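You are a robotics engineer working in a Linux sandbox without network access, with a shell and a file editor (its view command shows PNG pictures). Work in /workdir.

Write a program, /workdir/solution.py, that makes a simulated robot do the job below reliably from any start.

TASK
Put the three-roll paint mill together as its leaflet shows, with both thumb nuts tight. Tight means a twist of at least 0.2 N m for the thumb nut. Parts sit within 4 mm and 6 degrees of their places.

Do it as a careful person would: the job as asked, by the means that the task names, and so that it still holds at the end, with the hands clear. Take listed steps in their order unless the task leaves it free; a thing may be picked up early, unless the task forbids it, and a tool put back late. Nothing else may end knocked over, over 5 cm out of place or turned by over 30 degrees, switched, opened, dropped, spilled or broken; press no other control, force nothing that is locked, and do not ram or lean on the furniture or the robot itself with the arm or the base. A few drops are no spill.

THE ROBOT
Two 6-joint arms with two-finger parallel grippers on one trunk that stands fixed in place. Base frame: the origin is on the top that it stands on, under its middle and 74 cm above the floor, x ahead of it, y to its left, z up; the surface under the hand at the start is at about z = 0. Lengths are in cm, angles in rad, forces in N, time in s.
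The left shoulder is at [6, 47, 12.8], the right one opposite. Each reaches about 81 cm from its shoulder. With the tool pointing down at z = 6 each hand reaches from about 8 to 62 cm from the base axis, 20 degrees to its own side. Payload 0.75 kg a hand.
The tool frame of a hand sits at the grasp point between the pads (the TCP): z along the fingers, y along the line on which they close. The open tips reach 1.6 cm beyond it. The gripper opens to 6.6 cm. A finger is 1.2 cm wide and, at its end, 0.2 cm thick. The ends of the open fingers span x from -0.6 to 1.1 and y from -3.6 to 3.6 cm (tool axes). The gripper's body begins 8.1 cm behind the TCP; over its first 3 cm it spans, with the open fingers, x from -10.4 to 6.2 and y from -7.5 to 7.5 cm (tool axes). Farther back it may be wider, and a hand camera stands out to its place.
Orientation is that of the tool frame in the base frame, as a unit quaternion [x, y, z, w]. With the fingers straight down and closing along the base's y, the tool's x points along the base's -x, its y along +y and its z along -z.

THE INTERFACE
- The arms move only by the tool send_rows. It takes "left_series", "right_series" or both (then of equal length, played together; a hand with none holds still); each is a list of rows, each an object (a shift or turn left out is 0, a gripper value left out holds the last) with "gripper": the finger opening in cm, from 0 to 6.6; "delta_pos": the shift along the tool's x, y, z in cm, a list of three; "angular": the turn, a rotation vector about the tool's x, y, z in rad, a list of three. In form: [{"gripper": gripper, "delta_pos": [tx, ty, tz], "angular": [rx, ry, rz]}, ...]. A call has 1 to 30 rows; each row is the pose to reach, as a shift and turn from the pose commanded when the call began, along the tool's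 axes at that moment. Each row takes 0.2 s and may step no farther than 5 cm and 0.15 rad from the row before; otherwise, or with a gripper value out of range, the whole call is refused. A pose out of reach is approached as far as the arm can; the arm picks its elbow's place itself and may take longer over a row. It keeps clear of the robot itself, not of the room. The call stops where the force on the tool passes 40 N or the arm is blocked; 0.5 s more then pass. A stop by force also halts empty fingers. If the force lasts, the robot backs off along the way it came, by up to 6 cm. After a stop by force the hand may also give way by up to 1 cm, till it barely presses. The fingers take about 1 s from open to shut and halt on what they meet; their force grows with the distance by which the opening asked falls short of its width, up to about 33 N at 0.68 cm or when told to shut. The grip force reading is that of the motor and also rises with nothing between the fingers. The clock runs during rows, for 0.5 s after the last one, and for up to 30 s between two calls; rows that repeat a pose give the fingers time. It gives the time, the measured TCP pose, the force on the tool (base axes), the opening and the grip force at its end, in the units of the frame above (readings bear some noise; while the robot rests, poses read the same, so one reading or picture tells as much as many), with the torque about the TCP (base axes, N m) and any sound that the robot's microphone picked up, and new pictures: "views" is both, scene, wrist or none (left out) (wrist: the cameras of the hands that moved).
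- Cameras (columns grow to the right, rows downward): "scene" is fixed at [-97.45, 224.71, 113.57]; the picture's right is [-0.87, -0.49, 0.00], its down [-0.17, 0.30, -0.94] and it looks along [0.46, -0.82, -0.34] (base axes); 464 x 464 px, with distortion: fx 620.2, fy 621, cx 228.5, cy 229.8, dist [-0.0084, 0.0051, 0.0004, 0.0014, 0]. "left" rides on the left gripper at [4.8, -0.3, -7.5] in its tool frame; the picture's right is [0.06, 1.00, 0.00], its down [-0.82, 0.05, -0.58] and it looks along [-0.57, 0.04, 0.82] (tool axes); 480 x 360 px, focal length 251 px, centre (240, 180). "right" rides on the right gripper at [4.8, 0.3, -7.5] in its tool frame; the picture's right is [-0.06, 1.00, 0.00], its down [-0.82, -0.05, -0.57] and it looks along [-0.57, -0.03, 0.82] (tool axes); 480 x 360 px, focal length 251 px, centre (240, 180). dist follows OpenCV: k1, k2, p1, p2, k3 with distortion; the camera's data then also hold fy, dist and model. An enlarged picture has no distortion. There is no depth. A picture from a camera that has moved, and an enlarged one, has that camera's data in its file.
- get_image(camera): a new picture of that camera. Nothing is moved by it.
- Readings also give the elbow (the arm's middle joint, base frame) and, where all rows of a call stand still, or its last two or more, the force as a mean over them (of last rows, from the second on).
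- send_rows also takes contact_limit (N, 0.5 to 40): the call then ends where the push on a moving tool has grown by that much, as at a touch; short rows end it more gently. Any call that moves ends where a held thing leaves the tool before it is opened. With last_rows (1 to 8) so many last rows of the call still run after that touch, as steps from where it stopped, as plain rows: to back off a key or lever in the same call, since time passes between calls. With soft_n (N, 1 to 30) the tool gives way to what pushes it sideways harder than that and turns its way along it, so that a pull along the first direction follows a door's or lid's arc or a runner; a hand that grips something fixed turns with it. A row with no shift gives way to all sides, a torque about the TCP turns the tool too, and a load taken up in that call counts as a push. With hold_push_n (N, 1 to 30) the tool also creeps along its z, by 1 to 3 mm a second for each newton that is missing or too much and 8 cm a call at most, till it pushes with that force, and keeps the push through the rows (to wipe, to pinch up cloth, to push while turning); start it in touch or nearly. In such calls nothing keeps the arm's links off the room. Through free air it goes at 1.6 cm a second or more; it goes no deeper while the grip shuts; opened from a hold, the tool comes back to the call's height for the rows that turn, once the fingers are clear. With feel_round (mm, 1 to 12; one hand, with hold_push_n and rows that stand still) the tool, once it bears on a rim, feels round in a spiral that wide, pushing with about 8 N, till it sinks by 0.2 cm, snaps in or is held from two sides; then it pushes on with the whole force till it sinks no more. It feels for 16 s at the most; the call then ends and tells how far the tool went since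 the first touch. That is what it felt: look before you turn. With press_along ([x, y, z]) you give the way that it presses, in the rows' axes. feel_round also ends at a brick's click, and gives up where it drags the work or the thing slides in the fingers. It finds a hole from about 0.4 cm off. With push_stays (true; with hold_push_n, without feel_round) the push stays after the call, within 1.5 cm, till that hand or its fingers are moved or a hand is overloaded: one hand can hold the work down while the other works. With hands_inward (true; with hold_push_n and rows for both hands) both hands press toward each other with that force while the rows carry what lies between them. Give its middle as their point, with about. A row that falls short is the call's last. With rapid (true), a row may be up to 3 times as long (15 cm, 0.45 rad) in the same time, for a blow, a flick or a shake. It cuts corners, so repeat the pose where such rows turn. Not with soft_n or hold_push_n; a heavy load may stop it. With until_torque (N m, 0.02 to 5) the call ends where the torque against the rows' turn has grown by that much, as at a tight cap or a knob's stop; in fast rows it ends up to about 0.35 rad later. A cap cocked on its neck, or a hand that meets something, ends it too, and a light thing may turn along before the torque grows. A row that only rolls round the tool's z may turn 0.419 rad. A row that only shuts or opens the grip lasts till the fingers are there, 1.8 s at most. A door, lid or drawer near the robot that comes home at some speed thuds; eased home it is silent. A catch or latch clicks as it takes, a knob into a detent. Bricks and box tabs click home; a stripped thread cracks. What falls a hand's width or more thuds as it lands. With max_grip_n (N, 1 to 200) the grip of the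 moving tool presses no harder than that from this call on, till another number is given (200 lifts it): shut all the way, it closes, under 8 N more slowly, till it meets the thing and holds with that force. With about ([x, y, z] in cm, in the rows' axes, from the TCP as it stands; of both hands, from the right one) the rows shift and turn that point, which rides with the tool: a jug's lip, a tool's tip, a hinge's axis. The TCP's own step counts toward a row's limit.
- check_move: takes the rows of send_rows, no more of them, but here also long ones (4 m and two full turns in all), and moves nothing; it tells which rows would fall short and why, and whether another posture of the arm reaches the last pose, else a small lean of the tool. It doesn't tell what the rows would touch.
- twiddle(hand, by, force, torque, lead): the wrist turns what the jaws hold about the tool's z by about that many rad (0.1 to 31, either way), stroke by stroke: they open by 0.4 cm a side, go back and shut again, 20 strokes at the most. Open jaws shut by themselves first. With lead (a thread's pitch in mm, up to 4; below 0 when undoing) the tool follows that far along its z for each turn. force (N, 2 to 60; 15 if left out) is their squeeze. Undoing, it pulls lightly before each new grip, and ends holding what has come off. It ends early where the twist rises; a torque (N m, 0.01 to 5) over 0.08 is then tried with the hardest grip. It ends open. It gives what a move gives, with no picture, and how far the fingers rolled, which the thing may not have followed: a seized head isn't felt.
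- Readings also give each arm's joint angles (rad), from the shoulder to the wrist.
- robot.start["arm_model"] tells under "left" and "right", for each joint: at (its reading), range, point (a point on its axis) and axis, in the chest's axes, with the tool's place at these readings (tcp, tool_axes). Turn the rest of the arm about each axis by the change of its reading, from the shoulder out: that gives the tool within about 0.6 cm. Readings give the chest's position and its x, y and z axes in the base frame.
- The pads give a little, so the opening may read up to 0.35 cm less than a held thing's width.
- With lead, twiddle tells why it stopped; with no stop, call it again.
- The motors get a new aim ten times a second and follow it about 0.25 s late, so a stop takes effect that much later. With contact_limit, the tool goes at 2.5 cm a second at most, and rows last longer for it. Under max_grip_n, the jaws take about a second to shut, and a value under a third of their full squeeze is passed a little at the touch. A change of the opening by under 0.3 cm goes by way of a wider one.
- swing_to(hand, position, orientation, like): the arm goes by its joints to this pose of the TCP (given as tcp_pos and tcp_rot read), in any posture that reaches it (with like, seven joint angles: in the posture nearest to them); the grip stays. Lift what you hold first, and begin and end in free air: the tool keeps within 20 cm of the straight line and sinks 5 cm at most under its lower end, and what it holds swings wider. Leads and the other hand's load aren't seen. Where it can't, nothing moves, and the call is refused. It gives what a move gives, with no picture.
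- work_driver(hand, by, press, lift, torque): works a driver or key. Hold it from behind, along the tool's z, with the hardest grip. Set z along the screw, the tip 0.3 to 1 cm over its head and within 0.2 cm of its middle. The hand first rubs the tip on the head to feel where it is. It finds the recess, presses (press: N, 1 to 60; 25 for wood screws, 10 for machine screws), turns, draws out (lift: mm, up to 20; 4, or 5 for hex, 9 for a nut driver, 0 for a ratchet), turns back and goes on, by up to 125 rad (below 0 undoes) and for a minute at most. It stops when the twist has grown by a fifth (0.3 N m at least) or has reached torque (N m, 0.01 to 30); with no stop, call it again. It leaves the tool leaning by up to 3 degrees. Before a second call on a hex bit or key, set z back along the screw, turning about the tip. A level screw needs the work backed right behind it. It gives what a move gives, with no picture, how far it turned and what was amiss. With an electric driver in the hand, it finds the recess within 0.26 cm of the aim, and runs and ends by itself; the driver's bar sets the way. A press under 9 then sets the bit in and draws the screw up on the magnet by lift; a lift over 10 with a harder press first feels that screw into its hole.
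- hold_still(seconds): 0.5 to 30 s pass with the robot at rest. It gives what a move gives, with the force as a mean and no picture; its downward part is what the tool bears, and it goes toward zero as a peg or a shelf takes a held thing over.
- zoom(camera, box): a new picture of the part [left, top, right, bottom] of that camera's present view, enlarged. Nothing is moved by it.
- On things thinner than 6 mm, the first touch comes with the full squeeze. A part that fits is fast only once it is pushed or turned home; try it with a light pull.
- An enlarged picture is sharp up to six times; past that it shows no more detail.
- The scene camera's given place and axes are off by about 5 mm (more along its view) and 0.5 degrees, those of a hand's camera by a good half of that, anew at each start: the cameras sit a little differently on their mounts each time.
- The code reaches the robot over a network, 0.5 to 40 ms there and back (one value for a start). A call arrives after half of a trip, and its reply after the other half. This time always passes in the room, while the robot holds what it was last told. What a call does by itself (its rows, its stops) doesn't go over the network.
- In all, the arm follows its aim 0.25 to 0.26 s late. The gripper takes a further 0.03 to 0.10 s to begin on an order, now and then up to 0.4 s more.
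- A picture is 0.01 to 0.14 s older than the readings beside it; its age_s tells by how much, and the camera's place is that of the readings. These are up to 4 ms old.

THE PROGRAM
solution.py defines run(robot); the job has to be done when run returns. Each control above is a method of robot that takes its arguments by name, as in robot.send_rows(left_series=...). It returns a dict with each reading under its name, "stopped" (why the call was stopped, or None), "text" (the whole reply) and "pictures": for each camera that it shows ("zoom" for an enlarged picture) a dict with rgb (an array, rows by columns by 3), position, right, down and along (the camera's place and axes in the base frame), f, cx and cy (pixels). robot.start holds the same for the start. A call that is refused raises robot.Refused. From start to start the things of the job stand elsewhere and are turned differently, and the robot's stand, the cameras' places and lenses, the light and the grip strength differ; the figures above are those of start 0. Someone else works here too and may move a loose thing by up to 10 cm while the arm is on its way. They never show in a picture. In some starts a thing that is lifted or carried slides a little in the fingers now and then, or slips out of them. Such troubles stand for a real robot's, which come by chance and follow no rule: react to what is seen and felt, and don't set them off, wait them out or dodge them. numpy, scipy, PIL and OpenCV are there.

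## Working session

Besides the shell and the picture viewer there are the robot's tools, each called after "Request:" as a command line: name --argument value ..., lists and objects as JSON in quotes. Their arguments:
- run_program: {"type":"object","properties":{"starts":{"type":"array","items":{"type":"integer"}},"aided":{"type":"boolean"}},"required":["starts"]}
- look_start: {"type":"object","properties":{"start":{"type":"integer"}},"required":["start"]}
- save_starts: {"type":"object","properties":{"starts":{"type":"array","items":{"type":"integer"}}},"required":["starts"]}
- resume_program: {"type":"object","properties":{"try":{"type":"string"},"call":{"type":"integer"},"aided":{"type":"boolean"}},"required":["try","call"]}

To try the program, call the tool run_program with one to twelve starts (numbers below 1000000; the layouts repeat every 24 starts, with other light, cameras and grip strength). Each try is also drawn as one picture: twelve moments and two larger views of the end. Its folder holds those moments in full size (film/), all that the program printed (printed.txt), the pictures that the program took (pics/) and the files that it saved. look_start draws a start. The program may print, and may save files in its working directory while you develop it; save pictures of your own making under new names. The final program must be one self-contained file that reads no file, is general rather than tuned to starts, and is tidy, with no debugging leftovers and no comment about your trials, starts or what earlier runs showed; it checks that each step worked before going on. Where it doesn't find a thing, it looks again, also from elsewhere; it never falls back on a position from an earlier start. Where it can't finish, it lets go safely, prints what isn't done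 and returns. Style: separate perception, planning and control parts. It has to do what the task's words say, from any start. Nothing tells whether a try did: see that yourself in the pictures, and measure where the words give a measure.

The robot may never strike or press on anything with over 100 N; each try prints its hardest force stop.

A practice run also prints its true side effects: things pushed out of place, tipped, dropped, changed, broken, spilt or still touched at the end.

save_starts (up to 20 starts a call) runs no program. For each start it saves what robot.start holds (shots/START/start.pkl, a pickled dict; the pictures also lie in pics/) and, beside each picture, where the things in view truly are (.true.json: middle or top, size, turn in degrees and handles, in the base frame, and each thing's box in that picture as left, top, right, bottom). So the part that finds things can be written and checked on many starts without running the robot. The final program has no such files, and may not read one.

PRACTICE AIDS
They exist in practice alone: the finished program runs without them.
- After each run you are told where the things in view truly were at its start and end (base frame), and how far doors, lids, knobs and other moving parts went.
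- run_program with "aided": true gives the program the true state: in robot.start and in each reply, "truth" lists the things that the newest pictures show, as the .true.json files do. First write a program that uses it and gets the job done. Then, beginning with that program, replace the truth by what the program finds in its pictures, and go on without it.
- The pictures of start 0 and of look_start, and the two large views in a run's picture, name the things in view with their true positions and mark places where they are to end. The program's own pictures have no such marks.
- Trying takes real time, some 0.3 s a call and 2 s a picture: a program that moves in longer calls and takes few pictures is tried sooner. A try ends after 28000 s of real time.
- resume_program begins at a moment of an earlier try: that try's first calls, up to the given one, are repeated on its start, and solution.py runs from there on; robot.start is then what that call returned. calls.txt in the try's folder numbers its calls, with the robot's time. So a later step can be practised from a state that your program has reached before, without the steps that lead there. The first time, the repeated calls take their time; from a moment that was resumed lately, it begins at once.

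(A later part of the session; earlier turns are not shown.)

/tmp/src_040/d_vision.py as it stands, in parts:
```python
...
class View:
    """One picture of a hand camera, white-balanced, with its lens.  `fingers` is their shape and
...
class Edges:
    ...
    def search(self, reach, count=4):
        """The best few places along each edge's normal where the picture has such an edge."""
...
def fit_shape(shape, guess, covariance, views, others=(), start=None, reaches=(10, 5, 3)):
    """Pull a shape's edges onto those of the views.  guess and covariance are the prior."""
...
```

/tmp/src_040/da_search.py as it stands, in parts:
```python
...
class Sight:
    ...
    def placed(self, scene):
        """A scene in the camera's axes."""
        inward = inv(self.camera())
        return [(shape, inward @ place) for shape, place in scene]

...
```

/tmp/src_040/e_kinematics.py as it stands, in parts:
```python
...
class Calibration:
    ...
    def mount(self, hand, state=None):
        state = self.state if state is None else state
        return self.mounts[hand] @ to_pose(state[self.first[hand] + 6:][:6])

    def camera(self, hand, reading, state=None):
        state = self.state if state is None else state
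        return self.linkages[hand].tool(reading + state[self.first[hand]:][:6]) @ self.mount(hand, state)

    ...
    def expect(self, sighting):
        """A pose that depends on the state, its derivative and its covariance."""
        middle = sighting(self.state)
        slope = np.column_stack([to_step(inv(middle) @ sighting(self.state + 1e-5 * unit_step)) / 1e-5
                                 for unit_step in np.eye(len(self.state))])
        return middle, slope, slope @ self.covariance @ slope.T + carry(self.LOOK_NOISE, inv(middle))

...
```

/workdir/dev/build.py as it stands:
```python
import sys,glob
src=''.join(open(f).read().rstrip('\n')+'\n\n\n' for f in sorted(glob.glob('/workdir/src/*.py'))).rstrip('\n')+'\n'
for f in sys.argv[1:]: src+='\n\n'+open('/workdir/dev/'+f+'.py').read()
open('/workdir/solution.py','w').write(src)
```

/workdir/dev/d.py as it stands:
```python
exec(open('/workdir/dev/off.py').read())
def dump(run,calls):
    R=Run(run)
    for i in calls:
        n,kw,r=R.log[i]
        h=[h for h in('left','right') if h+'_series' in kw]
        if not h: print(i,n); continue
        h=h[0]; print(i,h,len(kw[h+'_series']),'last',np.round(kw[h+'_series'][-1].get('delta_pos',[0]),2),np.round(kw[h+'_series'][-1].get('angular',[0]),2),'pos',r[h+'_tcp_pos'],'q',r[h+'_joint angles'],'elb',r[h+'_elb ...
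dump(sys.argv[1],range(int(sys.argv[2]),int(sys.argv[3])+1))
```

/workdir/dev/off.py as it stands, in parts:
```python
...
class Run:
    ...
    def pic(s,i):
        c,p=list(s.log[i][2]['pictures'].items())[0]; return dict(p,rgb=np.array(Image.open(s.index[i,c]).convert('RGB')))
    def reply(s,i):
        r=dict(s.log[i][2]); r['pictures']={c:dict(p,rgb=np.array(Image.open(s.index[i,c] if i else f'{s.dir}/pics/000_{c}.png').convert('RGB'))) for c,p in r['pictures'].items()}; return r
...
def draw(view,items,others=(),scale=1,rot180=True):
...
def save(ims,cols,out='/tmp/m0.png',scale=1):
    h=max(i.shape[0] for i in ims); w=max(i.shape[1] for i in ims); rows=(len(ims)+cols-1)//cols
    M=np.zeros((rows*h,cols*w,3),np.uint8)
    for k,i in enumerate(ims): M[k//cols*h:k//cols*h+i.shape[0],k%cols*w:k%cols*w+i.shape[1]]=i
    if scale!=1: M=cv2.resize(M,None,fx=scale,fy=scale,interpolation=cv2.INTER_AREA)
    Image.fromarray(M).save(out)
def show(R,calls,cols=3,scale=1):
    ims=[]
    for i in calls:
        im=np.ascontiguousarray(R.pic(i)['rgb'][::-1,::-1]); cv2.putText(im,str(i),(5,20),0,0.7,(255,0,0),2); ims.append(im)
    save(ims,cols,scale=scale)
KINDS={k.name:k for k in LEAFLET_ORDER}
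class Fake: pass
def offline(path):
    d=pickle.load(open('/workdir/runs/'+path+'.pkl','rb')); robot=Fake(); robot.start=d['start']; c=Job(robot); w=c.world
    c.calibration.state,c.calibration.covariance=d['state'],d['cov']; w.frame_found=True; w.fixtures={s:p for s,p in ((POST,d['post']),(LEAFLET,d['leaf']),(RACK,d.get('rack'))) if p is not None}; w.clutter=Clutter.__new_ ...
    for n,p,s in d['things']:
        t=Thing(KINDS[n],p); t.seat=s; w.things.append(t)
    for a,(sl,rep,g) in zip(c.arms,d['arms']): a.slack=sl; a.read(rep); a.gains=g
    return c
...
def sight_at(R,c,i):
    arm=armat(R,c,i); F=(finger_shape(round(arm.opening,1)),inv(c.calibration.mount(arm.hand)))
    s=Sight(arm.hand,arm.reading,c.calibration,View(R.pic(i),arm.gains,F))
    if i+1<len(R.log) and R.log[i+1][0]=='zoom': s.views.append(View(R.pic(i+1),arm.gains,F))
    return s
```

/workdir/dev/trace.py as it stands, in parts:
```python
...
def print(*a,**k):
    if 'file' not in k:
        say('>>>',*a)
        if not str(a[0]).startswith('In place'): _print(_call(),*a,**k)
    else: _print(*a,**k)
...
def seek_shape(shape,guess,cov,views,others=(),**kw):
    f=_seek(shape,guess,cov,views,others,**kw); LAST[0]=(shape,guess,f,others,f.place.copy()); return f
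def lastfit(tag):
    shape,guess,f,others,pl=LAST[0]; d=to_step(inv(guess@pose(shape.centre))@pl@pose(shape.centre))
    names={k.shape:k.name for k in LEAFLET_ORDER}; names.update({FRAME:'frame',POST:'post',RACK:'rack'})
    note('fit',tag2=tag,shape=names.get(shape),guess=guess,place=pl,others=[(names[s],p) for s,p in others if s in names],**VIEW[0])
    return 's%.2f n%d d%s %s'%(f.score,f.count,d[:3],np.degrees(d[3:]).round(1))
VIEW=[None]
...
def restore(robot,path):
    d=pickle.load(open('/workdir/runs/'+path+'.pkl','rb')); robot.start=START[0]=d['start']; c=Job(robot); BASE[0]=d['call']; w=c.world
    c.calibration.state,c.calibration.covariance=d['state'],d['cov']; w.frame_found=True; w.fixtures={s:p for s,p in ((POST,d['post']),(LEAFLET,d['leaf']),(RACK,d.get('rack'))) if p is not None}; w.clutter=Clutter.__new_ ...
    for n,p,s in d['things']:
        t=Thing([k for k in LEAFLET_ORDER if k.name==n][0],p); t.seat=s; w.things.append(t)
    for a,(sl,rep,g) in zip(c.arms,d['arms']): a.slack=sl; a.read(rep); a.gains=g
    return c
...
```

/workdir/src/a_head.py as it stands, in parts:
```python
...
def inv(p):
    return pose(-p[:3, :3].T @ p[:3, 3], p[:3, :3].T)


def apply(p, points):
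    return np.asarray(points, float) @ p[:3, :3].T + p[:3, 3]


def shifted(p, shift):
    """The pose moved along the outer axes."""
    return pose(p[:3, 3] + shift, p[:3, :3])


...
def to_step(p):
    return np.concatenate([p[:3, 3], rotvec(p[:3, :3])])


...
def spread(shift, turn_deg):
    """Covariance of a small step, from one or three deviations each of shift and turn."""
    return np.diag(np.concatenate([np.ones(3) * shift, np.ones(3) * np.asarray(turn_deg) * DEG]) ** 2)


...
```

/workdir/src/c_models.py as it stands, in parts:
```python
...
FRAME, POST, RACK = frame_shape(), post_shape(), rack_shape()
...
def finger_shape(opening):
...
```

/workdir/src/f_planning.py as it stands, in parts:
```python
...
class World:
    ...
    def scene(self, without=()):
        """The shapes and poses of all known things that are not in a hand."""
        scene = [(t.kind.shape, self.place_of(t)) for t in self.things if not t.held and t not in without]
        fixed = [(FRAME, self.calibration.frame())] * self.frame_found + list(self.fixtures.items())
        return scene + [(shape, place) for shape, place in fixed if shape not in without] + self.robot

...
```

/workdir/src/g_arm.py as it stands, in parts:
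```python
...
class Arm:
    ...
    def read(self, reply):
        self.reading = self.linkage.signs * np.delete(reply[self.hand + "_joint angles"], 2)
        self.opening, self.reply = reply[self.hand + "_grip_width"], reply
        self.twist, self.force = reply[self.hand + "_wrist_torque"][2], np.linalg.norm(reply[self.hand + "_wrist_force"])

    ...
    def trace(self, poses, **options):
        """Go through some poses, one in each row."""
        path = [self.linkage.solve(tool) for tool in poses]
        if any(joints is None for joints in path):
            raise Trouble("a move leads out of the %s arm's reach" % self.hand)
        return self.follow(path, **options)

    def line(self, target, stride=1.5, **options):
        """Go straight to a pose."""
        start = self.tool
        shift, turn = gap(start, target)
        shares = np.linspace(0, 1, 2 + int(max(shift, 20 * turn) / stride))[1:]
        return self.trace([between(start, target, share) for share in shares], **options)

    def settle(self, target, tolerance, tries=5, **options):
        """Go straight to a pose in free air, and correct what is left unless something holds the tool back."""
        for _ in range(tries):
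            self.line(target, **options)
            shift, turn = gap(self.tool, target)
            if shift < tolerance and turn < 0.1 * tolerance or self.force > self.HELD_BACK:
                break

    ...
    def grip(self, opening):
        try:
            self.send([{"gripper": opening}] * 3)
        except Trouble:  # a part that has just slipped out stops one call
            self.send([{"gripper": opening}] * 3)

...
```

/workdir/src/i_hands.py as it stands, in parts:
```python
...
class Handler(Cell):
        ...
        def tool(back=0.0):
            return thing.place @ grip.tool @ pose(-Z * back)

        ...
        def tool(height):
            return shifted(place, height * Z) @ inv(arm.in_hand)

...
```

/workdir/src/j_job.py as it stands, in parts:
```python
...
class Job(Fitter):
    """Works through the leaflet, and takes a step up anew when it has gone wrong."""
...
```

```bash
cd /workdir; cut -c1-230 runs/042_start7/trace.txt | head -30; python3 dev/d.py 042_start7 87 91 | cut -c1-250; echo; awk '$1>=700 && $1<=800' runs/042_start8/trace.txt | cut -c1-200; echo; awk '$1>=210 && $1<=250' runs/042_start11/trace.txt | cut -c1-200
```

```text
67 SURVEY 3 [('crank', [33.0, -33.0, 5.0]), ('two-g', [34.0, 18.0, 3.0]), ('brass', [23.0, 12.0, 2.0]), ('black', [47.0, 17.0, 2.0]), ('apron', [45.0, -43.0, 1.0]), ('hoppe', [43.0, -22.0, 2.0]), ('beari', [18.0, -21.0, 2.0]), ('b
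67 CHECKPOINT 0 call 67
67 CHECKPOINT 0 call 67
74   refind two-gear roll True [0.57] [34.13 17.84  3.02] y-90 up [-0.  0.  1.] moved 0.4 true [34.9, 17.5, 3.4] y-90 t0
74    misfit left -4.14 across 21.73 angle 0.2
74 TAKE two-gear roll left slant 0 at [ 0.   0.4 -0.7] open 6.0 cost 0.2 out [[0.0, 0.0, 5.0]]
78    measure s0.61 n438 d[-0.06 -0.03  0.26] [ 0.1 -0.   0.1] a0.77 [34.07 17.8   3.28] y-90 true [34.9, 17.5, 3.4] y-90 t0
81    measure s0.64 n525 d[ 0.02 -0.14 -0.06] [ 0.1  0.  -0.1] a0.48 [34.09 17.66  3.21] y-90 true [34.9, 17.5, 3.4] y-90 t0
89 >>> Trouble: stopped in row 5 (left hand): the force on the tool passed its limit at 59 N (the readings are from after the stop)
90 >>> Trouble: stopped in row 5 (left hand): the force on the tool passed its limit at 58 N (the readings are from after the stop)
91 >>> Trouble: stopped in row 5 (left hand): the force on the tool passed its limit at 47 N (the readings are from after the stop)
92 >>> Trouble: stopped in row 5 (left hand): the force on the tool passed its limit at 57 N (the readings are from after the stop)
93 >>> Trouble: stopped in row 5 (left hand): the force on the tool passed its limit at 56 N (the readings are from after the stop)
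94 >>> Trouble: stopped in row 5 (left hand): the force on the tool passed its limit at 50 N (the readings are from after the stop)
94 >>> Giving up: a step has failed 6 times
95  SET DOWN [12.    0.    2.72] up [0. 0. 1.] slant 0
98    held s0.63 n238 d[-0.08 -0.11 -0.35] [-2.1 -0.1  0.1] w 3.89 [12.24  0.02  7.29] y-90 true [12.7, -0.4, 7.3] y-90 t2
100     push [0.   0.   1.43] -> [-0.02 -0.09  1.54] [-1.8, -1.5, -1.1]
101     push [0.01 0.05 0.99] -> [-0.01 -0.12  1.12] [0.7, 0.0, -1.2]
102     push [0.02 0.13 0.57] -> [-0.03 -0.01  0.72] [0.2, -0.2, -0.5]
103     push [0.04 0.13 0.17] -> [-0.03 -0.01  0.36] [0.8, -0.5, -1.1]
104     push [ 0.05  0.14 -0.19] -> [-0.01 -0.12 -0.08] [0.7, -2.6, 1.2]
105     push [ 0.06  0.21 -0.63] -> [-0.01 -0.14 -0.28] [0.7, -4.0, 1.3]
106     push [ 0.07  0.3  -0.83] -> [-0.02 -0.09 -0.48] [-0.5, -6.0, 7.2]
107     push [ 0.08  0.35 -1.03] -> [-0.02 -0.09 -0.48] [-1.4, 0.0, 5.8]
115 >>> Not done: two-gear roll, brass-gear roll, black-gear roll, bearing comb, bearing comb, thumb nut, thumb nut, hopper, apron chute, crank
115 >>> cpu 40
87 left 2 last [-0.25  0.24 -0.3 ] [-0.01 -0.01 -0.01] pos [34.77, 17.3, 3.47] q [0.806, 0.344, 0.0, 1.775, -0.01, 1.023, -0.738] elb [16.9, 35.69, 39.07] F [-3.0, 5.2, 0.8] T [-0.02, -0.12, -0.11] 
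88 left 3 last [0] [0] pos [34.84, 17.31, 3.4] q [0.808, 0.346, 0.0, 1.773, -0.019, 1.023, -0.73] elb [16.9, 35.61, 38.99] F [-4.4, 5.3, -0.1] T [-0.33, -0.7, -0.02] 
89 left 8 last [-0.09  0.12 -5.95] [-0.01 -0.02  0.01] pos [34.86, 17.33, 3.47] q [0.806, 0.346, 0.0, 1.77, -0.016, 1.028, -0.731] elb [16.9, 35.61, 38.99] F [2.0, -3.2, 3.4] T [0.22, 0.48, 0.03] stopped in row 5 (left hand): the force on the tool pa
90 left 8 last [-0.16  0.19 -5.66] [-0.01 -0.01  0.  ] pos [34.88, 17.33, 3.52] q [0.806, 0.351, 0.0, 1.759, -0.017, 1.044, -0.731] elb [17.0, 35.5, 38.89] F [5.2, -4.9, 5.5] T [0.45, 0.84, -0.07] stopped in row 5 (left hand): the force on the tool p
91 left 8 last [-0.11  0.16 -5.66] [-0.01 -0.01  0.  ] pos [34.87, 17.35, 3.53] q [0.806, 0.351, 0.0, 1.759, -0.017, 1.044, -0.731] elb [17.0, 35.5, 38.89] F [2.7, -2.3, 0.0] T [0.17, 0.45, -0.01] stopped in row 5 (left hand): the force on the tool p

700     push [-0.12 -0.17  0.71] -> [0.08 0.06 1.12] [5.9, 9.0, 2.1]
701     push [-0.17 -0.2   0.57] -> [-0.08  0.03  0.99] [4.4, 5.9, -1.4]
702     push [-0.12 -0.22  0.44] -> [-0.02  0.03  0.96] [-1.1, -1.2, 2.0]
704     rub [-0.11 -0.24  0.33] -> [-0.02 -0.13  0.83] [2.4, 3.7, 0.5]
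706     rub [-0.1  -0.16  0.12] -> [-0.08 -0.06  0.66] [-0.1, -0.7, -1.5]
707    held s0.80 n240 d[ 0.04 -0.04  0.27] [-1.6 -0.5 -0.1] w 0.21 [35.42 -3.98 12.17] y89 true [35.6, -4.1, 12.2] y-90 t3
708     push [-0.14  0.04  0.38] -> [-0.11  0.    0.97] [-6.2, -9.9, -0.3]
710     rub [-0.15  0.06  0.34] -> [-0.04  0.11  0.78] [4.0, 5.9, 0.5]
711    held s0.77 n229 d[-0.05  0.03 -0.17] [ 0.7 -0.1 -0.2] w 0.18 [35.55 -3.88 11.86] y89 true [35.7, -4.0, 12.0] y-91 t1
712     push [0.   0.05 0.07] -> [0.03 0.05 0.62] [4.2, 6.9, 3.4]
714     rub [-0.01  0.05 -0.01] -> [0.01 0.05 0.19] [1.6, 1.6, -2.5]
715    held s0.82 n234 d[ 0.03  0.02 -0.02] [ 0.6 -0.1  0.1] w 0.18 [35.53 -3.92 11.4 ] y89 true [35.7, -4.0, 11.6] y-90 t1
716     push [-0.02  0.01 -0.38] -> [-0.02  0.1   0.29] [3.9, 7.8, 2.7]
717    held s0.79 n236 d[ 0.07 -0.01  0.17] [-0.1 -0.5  0.2] w 0.18 [35.46 -3.84 11.69] y90 true [35.7, -4.0, 11.6] y-90 t1
717    misfit left 0.45 across 0.14 angle 0.6
721    held s0.81 n248 d[-0.07  0.02 -0.19] [ 0.8  0.5 -0.1] w 0.18 [35.62 -3.88 13.13] y90 true [35.8, -4.0, 13.2] y-90 t1
721    frame False s0.00 n0 d[0. 0. 0.] [0. 0. 0.]
723     push [0.   0.   1.55] -> [-0.03 -0.03  1.67] [0.2, 1.7, 1.9]
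724     push [0.02 0.02 1.12] -> [ 0.01 -0.05  1.24] [1.2, 1.5, 2.5]
725     push [0.02 0.05 0.69] -> [-0.07  0.01  0.93] [0.1, 0.6, 4.2]
726     push [0.06 0.04 0.38] -> [-0.05  0.03  0.68] [-0.8, 0.8, 5.8]
727     push [0.09 0.02 0.13] -> [-0.04  0.05  0.31] [-0.4, 0.2, 3.9]
728     push [ 0.11 -0.   -0.24] -> [-0.02  0.07  0.17] [0.4, 1.7, 9.2]
729     push [ 0.12 -0.05 -0.38] -> [-0.02  0.07  0.12] [1.5, 3.0, 12.4]
730    held s0.82 n251 d[-0.    0.02 -0.03] [ 0.2 -0.7 -0.2] w 0.18 [35.52 -3.9  11.34] y90 true [35.7, -4.0, 11.5] y-90 t0
730    misfit left 0.10 across 0.05 angle 0.6
736    frame True s0.82 n200 d[-0.11  0.   -0.02] [-0.1  0.1  0.2]
738    measure s0.85 n1021 d[-0.02 -0.04  0.58] [ 3.9 -0.4 -0.7] a0.55 [35.57 -3.91 11.82] y89 true [35.7, -3.9, 12.0] y-91 t4
738    misfit left 0.58 across 0.04 angle 3.9
740    frame True s0.86 n192 d[ 0.07 -0.05  0.01] [-0.  -0.  -0.1]
742    measure s0.85 n894 d[-0.05 -0.04  0.56] [ 3.8 -0.4 -0.7] a0.46 [35.6  -3.91 11.8 ] y89 true [35.7, -3.9, 12.0] y-91 t4
742    misfit left 0.56 across 0.06 angle 3.9
744    frame True s0.76 n65 d[-0.03  0.04 -0.02] [0.1 0.1 0. ]
746    measure s0.86 n1032 d[ 0.02 -0.02  0.52] [ 3.9 -0.7 -0.6] a0.59 [35.52 -3.93 11.76] y89 true [35.7, -3.9, 12.0] y-91 t4
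746    misfit left 0.52 across 0.03 angle 4.0
746 >>> Trouble: the hopper does not sit in its place
754   refind hopper True [0.54, 0.55] [35.55 -3.83 11.73] y89 up [0.  0.1 1. ] moved 0.1 true [35.7, -3.9, 12.0] y-91 t4
754    misfit left 0.49 across 0.11 angle 179.4
754 TAKE hopper right slant 3 at [0.  1.5 3.1] open 6.6 cost 0.0 out [[0.0, 0.0, 5.0]]
758    measure s0.82 n993 d[0.03 0.08 0.03] [ 0.2  0.1 -0.1] a0.24 [35.52 -3.91 11.77] y89 true [35.7, -3.9, 12.0] y-91 t4
761    measure s0.83 n1023 d[-0.01 -0.01  0.11] [-0.   0.   0.1] a0.23 [35.53 -3.9  11.87] y89 true [35.7, -3.9, 12.0] y-91 t4
771    held s0.86 n441 d[-0.04 -0.06  0.01] [-0.   1.3 -0.3] w 4.49 [35.48 -4.04 16.66] y89 true [35.6, -4.0, 16.8] y-91 t4
773    held s0.79 n457 d[0. 0. 0.] [ 0.1 -0.1 -0.1] w 4.49 [35.45 -3.81 19.22] y90 true [35.5, -3.8, 19.3] y-90 t0
773    frame True s0.82 n116 d[ 0.03 -0.03  0.02] [-0.  -0.1 -0.1]
775    held s0.84 n454 d[-0. -0. -0.] [-0.   0.1  0.1] w 4.49 [35.51 -3.91 13.39] y90 true [35.6, -4.0, 13.5] y-90 t1
775    frame True s0.91 n122 d[-0.05  0.04 -0.03] [ 0.  0. -0.]
775  SEAT short 0.0 [ 0.95  0.58  0.95  0.02  1.62 -0.63]
777     push [ 0.   -0.    1.37] -> [0.28 0.04 1.36] [5.1, 8.1, -0.1]
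778     push [-0.17 -0.02  0.81] -> [0.23 0.05 1.29] [8.2, 9.5, 4.0]
780     rub [-0.31 -0.05  0.66] -> [-0.05  0.01  0.76] [0.2, 0.0, -4.9]
781    held s0.85 n446 d[-0.01  0.03 -0.02] [0.8 0.3 0.1] w 4.49 [35.5  -3.98 11.99] y89 true [35.6, -4.0, 12.1] y-90 t1
782     push [-0.02 -0.05  0.2 ] -> [0.04 0.02 0.29] [-2.6, -2.3, 0.0]
783     push [-0.06 -0.09 -0.26] -> [-0.02  0.04  0.12] [4.4, 6.5, 10.6]
784     push [-0.06 -0.14 -0.43] -> [0.12 0.04 0.13] [3.5, 5.2, 12.5]
785    held s0.86 n443 d[ 0.    0.01 -0.01] [0.4 0.  0. ] w 4.49 [35.65 -3.94 11.36] y89 true [35.7, -4.0, 11.5] y-90 t1
785    misfit left 0.12 across 0.10 angle 0.6
791    frame True s0.82 n197 d[-0.07  0.01 -0.03] [-0.   0.1  0. ]
793    measure s0.88 n903 d[-0.09 -0.    0.09] [-0.2  0.1 -0.3] a0.41 [35.64 -3.94 11.33] y89 true [35.7, -4.0, 11.5] y-90 t0
793    misfit left 0.09 across 0.09 angle 0.4
793 >>> In place: hopper
793 CHECKPOINT 8 call 793
799   refind apron chute True [0.68] [ 42.7  -32.48   0.92] y-69 up [-0.  0.  1.] moved 0.1 true [42.6, -32.6, 0.9] y-69 t0
799    misfit left -3.87 across 34.47 angle 35.4
799 TAKE apron chute right slant 0 at [-3.8  -4.36  0.2 ] open 2.2800000000000002 cost 0.0 out [[0.0, 0.0, 5.0]]

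214   refind black-gear roll True [0.69] [42.72  4.03  2.02] y-173 up [ 0. -0.  1.] moved 0.2 true [42.9, 4.4, 2.0] y-174 t0
214    misfit left -5.14 across 18.74 angle 84.3
214 TAKE black-gear roll left slant 15 at [ 0.18  0.3  -0.68] open 5.4 cost 0.2 out [[0.0, 0.0, 5.0]]
219    measure s0.80 n335 d[-0.07  0.06  0.02] [ 0.7 -0.   0.2] a0.33 [42.77  4.11  2.04] y-173 true [42.9, 4.4, 2.0] y-174 t0
222    measure s0.75 n357 d[ 0.01  0.02 -0.01] [ 0.4 -0.   0. ] a0.43 [42.79  4.1   2.03] y-173 true [42.9, 4.4, 2.0] y-174 t0
232    held s0.79 n124 d[ 0.04 -0.06 -0.13] [-3.1  0.  -1. ] w 3.93 [42.46  4.34  5.92] y-174 true [42.6, 4.7, 6.0] y-174 t1
232 >>> Trouble: the left hand has no room there
232  SET DOWN [8.   7.45 1.98] up [-0.3  0.   1. ] slant 3
235    held s0.66 n178 d[ 0.03 -0.25 -0.1 ] [1.  0.  0.3] w 3.93 [8.47 7.86 6.86] y-89 true [8.6, 8.2, 7.1] y-90 t11
237     push [0.   0.   1.58] -> [0.05 0.   1.62] [0.8, 0.1, -0.6]
238     push [-0.03 -0.    1.07] -> [0.01 0.01 1.1 ] [0.4, 0.2, -1.7]
239     push [-0.04 -0.01  0.55] -> [-0.06 -0.12  0.62] [2.1, -0.8, -0.9]
240     push [0.   0.06 0.07] -> [ 0.01 -0.01  0.08] [0.1, -0.2, -1.0]
241     push [-0.    0.07 -0.47] -> [ 0.01 -0.09 -0.26] [0.0, 0.7, 3.5]
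242     push [-0.01  0.12 -0.81] -> [ 0.01 -0.11 -0.26] [-0.4, 1.2, 8.0]
```

```bash
cd /workdir; cat > /tmp/b.py <<'E'
exec(open('/workdir/dev/off.py').read())
R=Run('042_start7'); c=offline('042_start7/ck0'); arm=c.left
for i in range(82,97):
    n,kw,r=R.log[i]
    if 'left_series' in kw:
        arm.read(r); print(i,len(kw['left_series']),np.round(kw['left_series'][-1].get('delta_pos',[0]),2),'cal',arm.tool[:3,3].round(2),'read',r['left_tcp_pos'],'w',r['left_grip_width'],r['left_gripper_force'],r['left_wrist_force'],(r['stopped'] or '')[75:200])
print(c.world.fixtures[RACK].round(2))
show(R,[77,80],cols=2)
E
python3 /tmp/b.py
```

```text
Traceback (most recent call last):
  File "/tmp/b.py", line 2, in <module>
    R=Run('042_start7'); c=offline('042_start7/ck0'); arm=c.left
                           ~~~~~~~^^^^^^^^^^^^^^^^^^
  File "<string>", line 43, in offline
  File "/workdir/src/j_job.py", line 14, in __init__
    self.troubles = Trouble, robot.Refused, np.linalg.LinAlgError
                             ^^^^^^^^^^^^^
AttributeError: 'Fake' object has no attribute 'Refused'
```

View /tmp/m0.png

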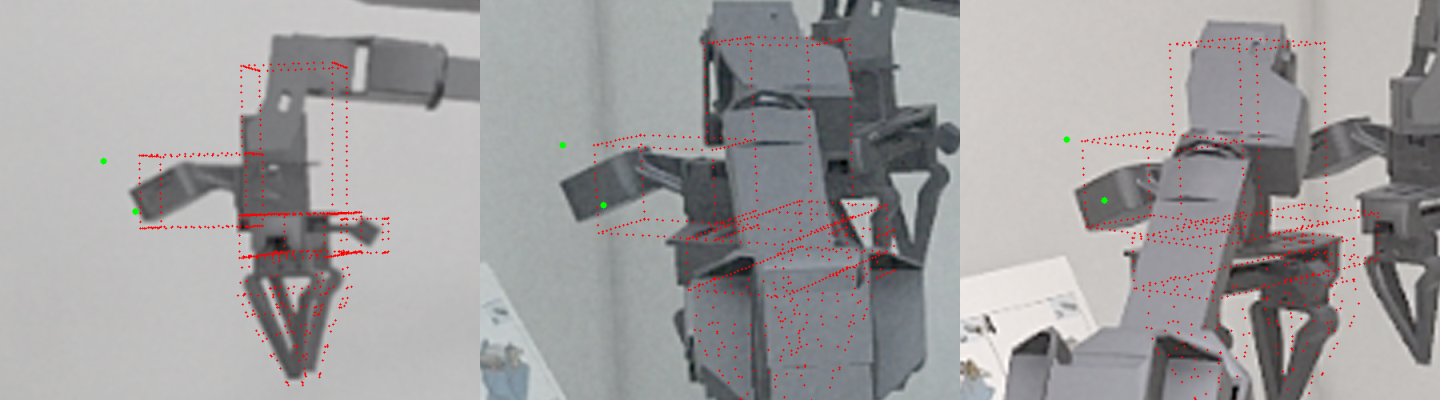

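```bash
cd /workdir; sed -i 's/^class Fake: pass/class Fake: Refused=KeyError/' dev/off.py; python3 /tmp/b.py
```

```text
82 2 [-0.52  0.21 -0.32] cal [33.97 17.64  7.47] read [34.7, 17.26, 6.86] w 6.01 0.2 [-2.9, 4.8, -0.2] 
83 4 [0.5  0.01 1.89] cal [34.12 17.48  6.18] read [34.82, 17.13, 5.5] w 6.01 0.0 [0.8, -1.6, 2.5] 
84 2 [0.06 0.06 0.01] cal [34.14 17.53  6.05] read [34.87, 17.18, 5.38] w 6.01 0.0 [1.1, -1.3, 3.0] 
85 2 [-0.24 -0.21 -0.76] cal [34.09 17.7   5.86] read [34.77, 17.38, 5.19] w 6.01 0.1 [3.1, -1.8, -2.3] 
86 4 [ 0.1  -0.17  2.64] cal [34.13 17.66  4.2 ] read [34.78, 17.3, 3.51] w 6.01 0.0 [1.0, -0.9, 3.0] 
87 2 [-0.25  0.24 -0.3 ] cal [34.08 17.65  4.12] read [34.77, 17.3, 3.47] w 6.01 0.1 [-3.0, 5.2, 0.8] 
88 3 [0] cal [34.17 17.66  4.09] read [34.84, 17.31, 3.4] w 4.19 31.0 [-4.4, 5.3, -0.1] 
89 8 [-0.09  0.12 -5.95] cal [34.2  17.68  4.17] read [34.86, 17.33, 3.47] w 4.19 31.2 [2.0, -3.2, 3.4] N (the readings are from after the stop); the commanded pose is now the measured one
90 8 [-0.16  0.19 -5.66] cal [34.23 17.67  4.25] read [34.88, 17.33, 3.52] w 4.19 31.6 [5.2, -4.9, 5.5] N (the readings are from after the stop); the commanded pose is now the measured one
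91 8 [-0.11  0.16 -5.66] cal [34.23 17.67  4.25] read [34.87, 17.35, 3.53] w 4.19 31.3 [2.7, -2.3, 0.0] N (the readings are from after the stop); the commanded pose is now the measured one
92 8 [-0.11  0.16 -5.66] cal [34.27 17.69  4.33] read [34.88, 17.36, 3.63] w 4.19 31.0 [0.8, -0.4, -5.5] N (the readings are from after the stop); the commanded pose is now the measured one
93 8 [-0.04  0.12 -5.66] cal [34.27 17.69  4.33] read [34.88, 17.36, 3.63] w 4.19 31.0 [1.4, -2.4, 0.0] N (the readings are from after the stop); the commanded pose is now the measured one
94 8 [-0.04  0.12 -5.66] cal [34.32 17.67  4.59] read [34.97, 17.31, 3.87] w 3.89 31.1 [-0.2, -0.4, -2.0] N (the readings are from after the stop); the commanded pose is now the measured one
95 8 [-0.02  0.09 -5.66] cal [34.14 17.96  8.56] read [34.82, 17.57, 7.89] w 3.89 31.2 [1.1, 0.0, -8.6] 
96 20 [-17.6  -23.38   0.83] cal [12.29  0.11  8.57] read [12.6, -0.52, 7.71] w 3.89 31.3 [-1.0, 9.3, -3.5] 
[[ 1.    0.    0.01 33.95]
 [-0.    1.   -0.   18.02]
 [-0.01  0.    1.   -0.14]
 [ 0.    0.    0.    1.  ]]
```

View /tmp/m0.png

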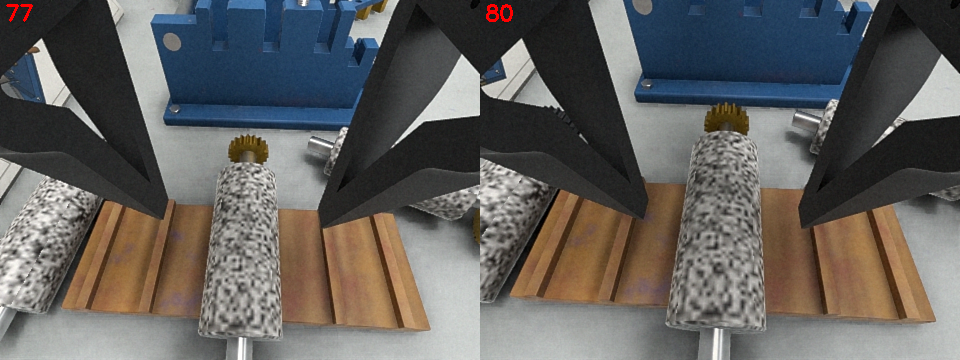

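```bash
cd /workdir; cat > /tmp/b.py <<'E'
exec(open('/workdir/dev/off.py').read())
import re
for run in sorted(glob.glob('runs/0[34]*_start*')):
    if not os.path.exists(run+'/trace.txt'): continue
    L=open(run+'/trace.txt').read().split('\n')
    for k,l in enumerate(L):
        if ' TAKE ' in l and 'roll' in l and '3.4]' in L[k+2]:
            R=Run(run[5:]); i=int(L[k+2].split()[0]); h='left' if 'left' in l else 'right'
            if len(R.log)<i+10: continue
            for j in range(i,i+14):
                kw=R.log[j][1]
                if h+'_series' in kw and kw[h+'_series'][0].get('gripper')==0: print(run,l[4:60],'w',R.log[j][2][h+'_grip_width'],R.log[j+1][2][h+'_grip_width'],re.search(r'd\[.*?\]',L[k+3]+' d[]').group(0)); break
E
python3 /tmp/b.py
```

```text
runs/031_start0 AKE two-gear roll left slant 15 at [ 0.    0.22 -0.68] o w 3.92 3.92 d[0.01 0.   0.06]
runs/031_start5 AKE two-gear roll left slant 0 at [ 0.   0.4 -0.7] open  w 3.95 3.95 d[-0.01  0.04  0.08]
runs/031_start9 AKE two-gear roll left slant 14 at [ 0.    0.22 -0.68] o w 3.93 3.93 d[-0.    0.11  0.15]
runs/031_start9 TAKE black-gear roll left slant 0 at [ 0.   0.3 -0.7] op w 3.95 3.93 d[-0.01 -0.5  -0.06]
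runs/034_start0 AKE two-gear roll left slant 0 at [ 0.   0.4 -0.7] open  w 3.92 3.92 d[0.   0.21 0.01]
runs/034_start15 TAKE two-gear roll left slant 14 at [ 0.    0.22 -0.68]  w 3.92 3.92 d[ 0.    0.02 -0.04]
runs/034_start16 AKE two-gear roll left slant 0 at [ 0.   0.4 -0.7] open  w 3.95 3.93 d[ 0.02  0.01 -0.01]
runs/034_start16 TAKE black-gear roll left slant 0 at [ 0.   0.3 -0.7] op w 3.93 3.93 d[-0.03 -0.06 -0.05]Traceback (most recent call last):
  File "/tmp/b.py", line 8, in <module>
    R=Run(run[5:]); i=int(L[k+2].split()[0]); h='left' if 'left' in l else 'right'
  File "<string>", line 6, in __init__
FileNotFoundError: [Errno 2] No such file or directory: '/workdir/runs/034_start3/log.pkl'
```

```bash
cd /workdir; cat > /tmp/b.py <<'E'
exec(open('/workdir/dev/off.py').read())
for run in sorted(glob.glob('runs/04[12]_start*')):
    c=offline(run[5:]+'/ck0'); cal=c.calibration; z=np.zeros_like(cal.state)
    print(run,[(to_step(inv(cal.mount(h,z))@cal.mount(h))*[1,1,1,57,57,57]).round(2).tolist() for h in('left','right')])
R=Run('042_start7'); c=offline('042_start7/ck0')
ims=[]
for i in (77,80):
    s=sight_at(R,c,i); v=s.views[0]; cam=s.camera()
    f=seek_shape(RACK,inv(cam)@c.world.fixtures[RACK],spread(0.5,2),[v],s.placed(c.world.scene([RACK])))
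    print(f.score,(cam@f.place)[:3,3])
    ims.append(draw(v,[(RACK,f.place)],s.placed(c.world.scene([RACK])),scale=3)[500:1080,100:1400])
save(ims[1:],1)
E
python3 /tmp/b.py; sed -n '/^class Calibration/,$p' src/e_kinematics.py
```

```text
runs/041_start10 [[-0.08, -0.07, 0.12, 0.43, 0.06, -0.13], [0.22, -0.18, -0.16, -0.01, -0.09, 0.09]]
runs/041_start15 [[0.05, -0.27, 0.01, 0.13, 0.4, -0.03], [0.28, 0.13, -0.3, 0.07, 0.17, -0.11]]
runs/041_start4 [[-0.08, -0.28, 0.12, 0.08, 0.06, -0.26], [-0.08, 0.02, 0.18, 0.15, 0.13, -0.02]]
runs/041_start5 [[0.01, -0.37, 0.45, -0.29, 0.16, 0.09], [0.03, -0.45, -0.14, 0.02, -0.2, -0.15]]
runs/042_start11 [[-0.03, 0.17, 0.28, -0.16, -0.38, -0.29], [0.09, -0.0, 0.01, -0.05, -0.05, 0.22]]
runs/042_start6 [[-0.06, -0.04, -0.19, 0.03, -0.29, -0.31], [0.24, -0.08, -0.1, 0.12, -0.15, 0.13]]
runs/042_start7 [[0.09, -0.49, 0.06, 0.27, 0.04, 0.52], [0.3, -0.44, 0.05, 0.25, -0.79, 0.8]]
runs/042_start8 [[0.19, -0.1, 0.01, 0.26, 0.11, -0.11], [-0.04, 0.13, 0.4, 0.02, 0.03, -0.11]]
0.8280902085191523 [34.08 17.72 -0.13]
0.7957389217110401 [34.1  17.7  -0.16]
class Calibration:
    """A Kalman filter for what the readings miss: each arm's joint offsets and camera mount, and
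    the place of the bolted frame, which is the landmark that they are learnt from."""

    OFFSET_SPREAD = np.array([1, 1, 1, 2.5, 2.5, 2.5]) * DEG
    DRIFT = 0.03 * DEG
    LOOK_NOISE = spread(0.03, 0.1)

    def __init__(self, start, hands):
        self.linkages = {hand: Linkage(start, hand) for hand in hands}
        self.first = {hand: 3 + 12 * k for k, hand in enumerate(hands)}
        self.mounts = {hand: inv(reading_pose(start, hand)) @ camera_pose(start["pictures"][hand]) for hand in hands}
        arm_spread = np.r_[self.OFFSET_SPREAD, [0.3] * 3, [0.3 * DEG] * 3]
        self.state = np.zeros(3 + 12 * len(hands))
        self.covariance = np.diag(np.r_[3, 3, 0.3, np.tile(arm_spread, len(hands))] ** 2)

    def offsets(self, hand):
        return self.state[self.first[hand]:][:6]

    def mount(self, hand, state=None):
        state = self.state if state is None else state
        return self.mounts[hand] @ to_pose(state[self.first[hand] + 6:][:6])

    def camera(self, hand, reading, state=None):
        state = self.state if state is None else state
        return self.linkages[hand].tool(reading + state[self.first[hand]:][:6]) @ self.mount(hand, state)

    def frame(self, state=None):
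        x, y, yaw = (self.state if state is None else state)[:3]
        return pose((x, y, 0), rot(Z * yaw))

    def place_frame(self, frame):
        self.state[:3] = frame[0, 3], frame[1, 3], heading(frame)

    def loosen(self, hand, amount):
        """Allow for a change of the offsets, as a new load or posture brings it."""
        index = self.first[hand] + np.arange(6)
        self.covariance[index, index] += np.square(amount)

    def expect(self, sighting):
        """A pose that depends on the state, its derivative and its covariance."""
        middle = sighting(self.state)
        slope = np.column_stack([to_step(inv(middle) @ sighting(self.state + 1e-5 * unit_step)) / 1e-5
                                 for unit_step in np.eye(len(self.state))])
        return middle, slope, slope @ self.covariance @ slope.T + carry(self.LOOK_NOISE, inv(middle))

    def learn(self, sighting, fit):
        """Take in a fit of such a pose that had the expected one as its prior."""
        prior = self.state.copy()
        for _ in range(3):
            middle, slope, doubt = self.expect(sighting)
            gain = self.covariance @ slope.T @ np.linalg.inv(doubt)
            self.state = prior + gain @ (to_step(inv(middle) @ fit.place) + slope @ (self.state - prior))
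        values, vectors = np.linalg.eigh(self.covariance - gain @ (doubt - fit.covariance) @ gain.T)
        self.covariance = vectors * np.maximum(values, 1e-10) @ vectors.T


def reading_pose(reply, hand):
    return pose(reply[hand + "_tcp_pos"], Rotation.from_quat(reply[hand + "_tcp_rot"]).as_matrix())
```

View /tmp/m0.png

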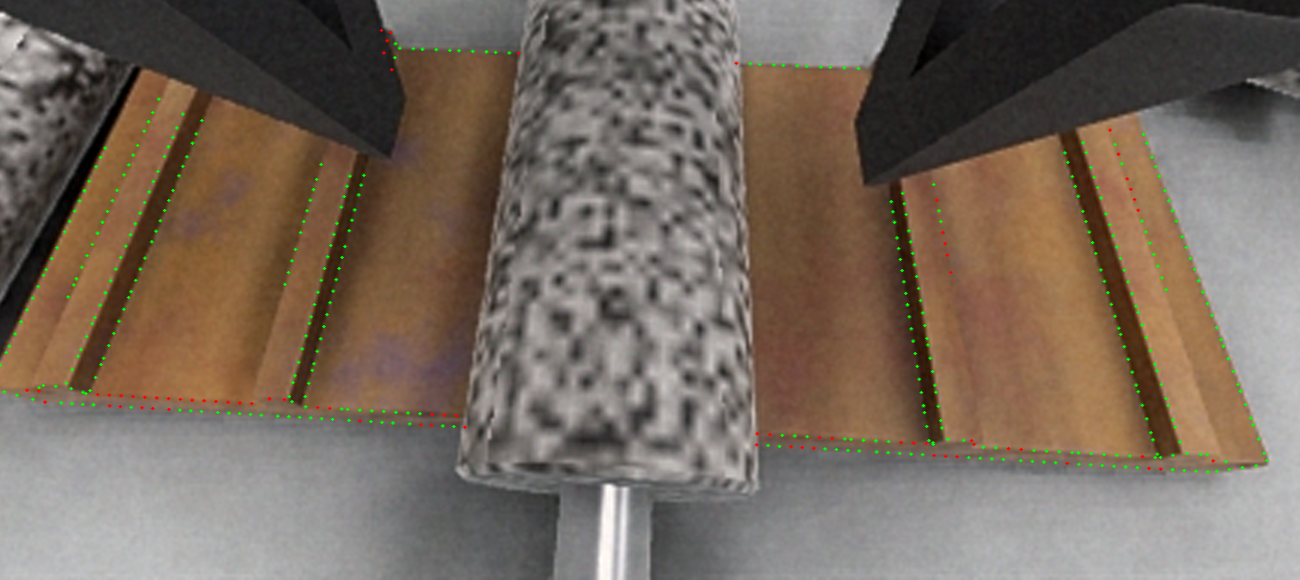

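```bash
cd /workdir; cat > dev/x_probe.py <<'E'
@recorded
def run(robot):
    now=robot.start; c=restore(robot,'042_start7/ck0'); arm=c.left; arm.read(now); arm.slack=np.zeros(6)
    print('start',arm.tool[:3,3],arm.tool[:3,2]); T=arm.tool
    robot.get_image(camera='left')
    for k in range(1,9):
        arm.line(shifted(T,-0.25*k*Z),pressing=True); print('down',arm.tool[:3,3].round(2),arm.reply['left_wrist_force'])
        if arm.force>20: break
    robot.get_image(camera='left')
    for h in (0.0,0.3,0.6,-0.2):
        arm.settle(shifted(T,h*Z),0.08); arm.grip(0); print('grip',arm.tool[:3,3].round(2),arm.opening); robot.get_image(camera='left'); arm.grip(6.0)
E
python3 dev/build.py rec trace x_probe
```

```text
(no output)
```

Request:
resume_program --try "042_start7" --call 87 --aided true

```text
start 7: the program ran to its end; ended at 209 s after 39 calls; force stops 0; side effects: none; picture: runs/043_start7/film.png
truly, at the start (base frame, cm): two-gear roll middle [34.9, 17.5, 3.4], turned -90.0 degrees; brass-gear roll middle [23.4, 11.0, 2.3], turned 153.0 degrees; black-gear roll middle [47.8, 16.2, 2.0], turned 87.0 degrees; bearing comb middle [18.6, -20.7, 1.9], turned 130.0 degrees; bearing comb middle [17.0, -36.1, 1.9], turned 72.0 degrees; steel hopper middle [44.2, -22.6, 2.0], turned 113.0 degrees; steel apron chute middle [46.5, -43.6, 0.9], turned 152.0 degrees; roll mill crank middle [33.4, -34.0, 5.1], turned 90.0 degrees; thumb nut middle [18.6, -3.3, 0.8], turned 15.0 degrees; thumb nut middle [28.9, -28.1, 0.8], turned 113.0 degrees; steel barrel middle [33.4, 40.5, 3.1], turned -90.0 degrees; leaflet middle [59.7, 53.0, 13.3], turned -90.0 degrees; piston middle [32.4, 32.5, 4.1], turned -90.0 degrees; brass screw cap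 middle [24.4, 41.0, 0.8], turned 90.0 degrees; tube socket middle [40.9, 72.0, 2.1], turned -90.0 degrees; brass nozzle middle [23.9, 69.2, 2.9], turned -90.0 degrees
truly, at the end (base frame, cm): two-gear roll middle [34.9, 17.5, 3.4], turned -90.0 degrees; brass-gear roll middle [23.4, 11.0, 2.3], turned 153.0 degrees; black-gear roll middle [47.8, 16.2, 2.0], turned 87.0 degrees; bearing comb middle [18.6, -20.7, 1.9], turned 130.0 degrees; bearing comb middle [17.0, -36.1, 1.9], turned 72.0 degrees; steel hopper middle [44.2, -22.6, 2.0], turned 113.0 degrees; steel apron chute middle [46.5, -43.6, 0.9], turned 152.0 degrees; roll mill crank middle [33.4, -34.0, 5.1], turned 90.0 degrees; thumb nut middle [18.6, -3.3, 0.8], turned 15.0 degrees; piston middle [32.4, 32.5, 4.1], turned -90.0 degrees; steel barrel middle [33.4, 40.5, 3.1], turned -90.0 degrees; brass screw cap middle [24.4, 41.0, 0.8], turned 90.0 degrees; leaflet middle [64.3, 0.8, 13.3], turned -88.0 degrees; leaflet middle [59.7, 53.0, 13.3], turned -90.0 degrees
67 start [34.08 17.65  4.12] [ 0.    0.01 -1.  ]
69 down [34.13 17.6   3.7 ] [2.1, -0.7, 6.8]
70 down [34.13 17.6   3.7 ] [-0.4, 0.4, 6.8]
71 down [34.14 17.58  3.7 ] [-0.1, 3.1, 16.8]
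72 down [34.17 17.61  3.7 ] [0.0, 3.0, 18.5]
73 down [34.2  17.64  3.74] [-0.3, 4.0, 22.7]
80 grip [34.2 17.7  4.1] 4.19
88 grip [34.21 17.67  4.46] 3.89
96 grip [34.17 17.67  4.72] 3.93
104 grip [34.18 17.65  3.87] 4.19
106 cpu 0
```

```bash
cd /workdir; cat > /tmp/b.py <<'E'
exec(open('/workdir/dev/off.py').read())
ims=[]
for run in sorted(glob.glob('runs/04[12]_start*')):
    R=Run(run[5:]); robot=Fake(); robot.start=R.reply(0); c=Job(robot); done=offline(run[5:]+'/ck0').calibration
    for h in ('right','left'):
        i=[i for i,(n,kw,r) in enumerate(R.log) if n=='get_image' and kw['camera']==h][0]
        arm=getattr(c,h); F=finger_shape(round(arm.opening,1)); views=[View(R.pic(k),arm.gains,None) for k in (i,i+1)]
        sighting=lambda s: inv(c.calibration.mount(h,s)); guess,_,doubt=c.calibration.expect(sighting)
        fit=fit_shape(F,guess,doubt,views,reaches=(14,8,4)); tip=lambda m: apply(m,(0.4,0,1.6))
        print(run[5:],h,'w',arm.opening,'s%.2f n%d'%(fit.score,fit.count),'tip in cam: given',tip(guess).round(2),'fit-given',(tip(fit.place)-tip(guess)).round(2),'final-given',(tip(inv(done.mount(h)))-tip(guess)).round(2),'f',round(views[0].f))
        if 'start7' in run: ims.append(draw(views[1],[(F,fit.place)],scale=1))
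save(ims,2)
E
python3 /tmp/b.py
```

```text
041_start10 right w 6.6 s0.96 n241 tip in cam: given [-0.01 -1.71  9.95] fit-given [-0.17  0.24  0.19] final-given [-0.2   0.18  0.16] f 251
041_start10 left w 6.6 s0.93 n235 tip in cam: given [-0.02 -1.79  9.93] fit-given [ 0.06  0.18 -0.1 ] final-given [ 0.07  0.14 -0.11] f 251
041_start15 right w 6.59 s0.94 n241 tip in cam: given [-0.02 -1.74  9.98] fit-given [-0.31 -0.07  0.32] final-given [-0.31 -0.11  0.31] f 251
041_start15 left w 6.59 s0.94 n234 tip in cam: given [-0.03 -1.77  9.92] fit-given [-0.12  0.34  0.01] final-given [-0.12  0.3  -0.01] f 251
041_start4 right w 6.59 s0.96 n232 tip in cam: given [-0.01 -1.71 10.01] fit-given [ 0.1   0.08 -0.17] final-given [ 0.06  0.01 -0.18] f 251
041_start4 left w 6.59 s0.95 n236 tip in cam: given [ 0.08 -1.75  9.94] fit-given [ 0.06  0.34 -0.1 ] final-given [ 0.08  0.3  -0.12] f 251
041_start5 right w 6.61 s0.22 n234 tip in cam: given [-0.02 -1.69  9.98] fit-given [0.08 0.39 0.05] final-given [0.01 0.45 0.14] f 251
041_start5 left w 6.61 s0.95 n228 tip in cam: given [-0.01 -1.7   9.94] fit-given [-0.07  0.38 -0.44] final-given [-0.04  0.33 -0.46] f 251
042_start11 right w 6.6 s0.96 n242 tip in cam: given [-0.03 -1.68 10.06] fit-given [-0.07  0.06 -0.  ] final-given [-0.09 -0.   -0.01] f 251
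042_start11 left w 6.6 s0.93 n230 tip in cam: given [ 0.05 -1.65 10.04] fit-given [ 0.07 -0.15 -0.27] final-given [ 0.11 -0.2  -0.29] f 251
042_start6 right w 6.59 s0.93 n239 tip in cam: given [ 0.01 -1.68  9.99] fit-given [-0.22  0.15  0.11] final-given [-0.21  0.11  0.1 ] f 251
042_start6 left w 6.59 s0.94 n241 tip in cam: given [ 0.06 -1.75  9.95] fit-given [0.1  0.09 0.21] final-given [0.12 0.05 0.19] f 251
042_start7 right w 6.6 s0.64 n234 tip in cam: given [ 0.02 -1.69  9.9 ] fit-given [-0.24  0.46 -0.17] final-given [-0.18  0.48 -0.04] f 251
042_start7 left w 6.6 s0.62 n238 tip in cam: given [ 0.12 -1.65  9.99] fit-given [ 0.05  0.47 -0.21] final-given [-0.1   0.53 -0.06] f 251
042_start8 right w 6.6 s0.93 n230 tip in cam: given [-0.   -1.66  9.99] fit-given [ 0.06 -0.05 -0.38] final-given [ 0.04 -0.12 -0.4 ] f 251
042_start8 left w 6.6 s0.95 n233 tip in cam: given [ 0.08 -1.63 10.01] fit-given [-0.25  0.19  0.01] final-given [-0.21  0.14 -0.01] f 251
```

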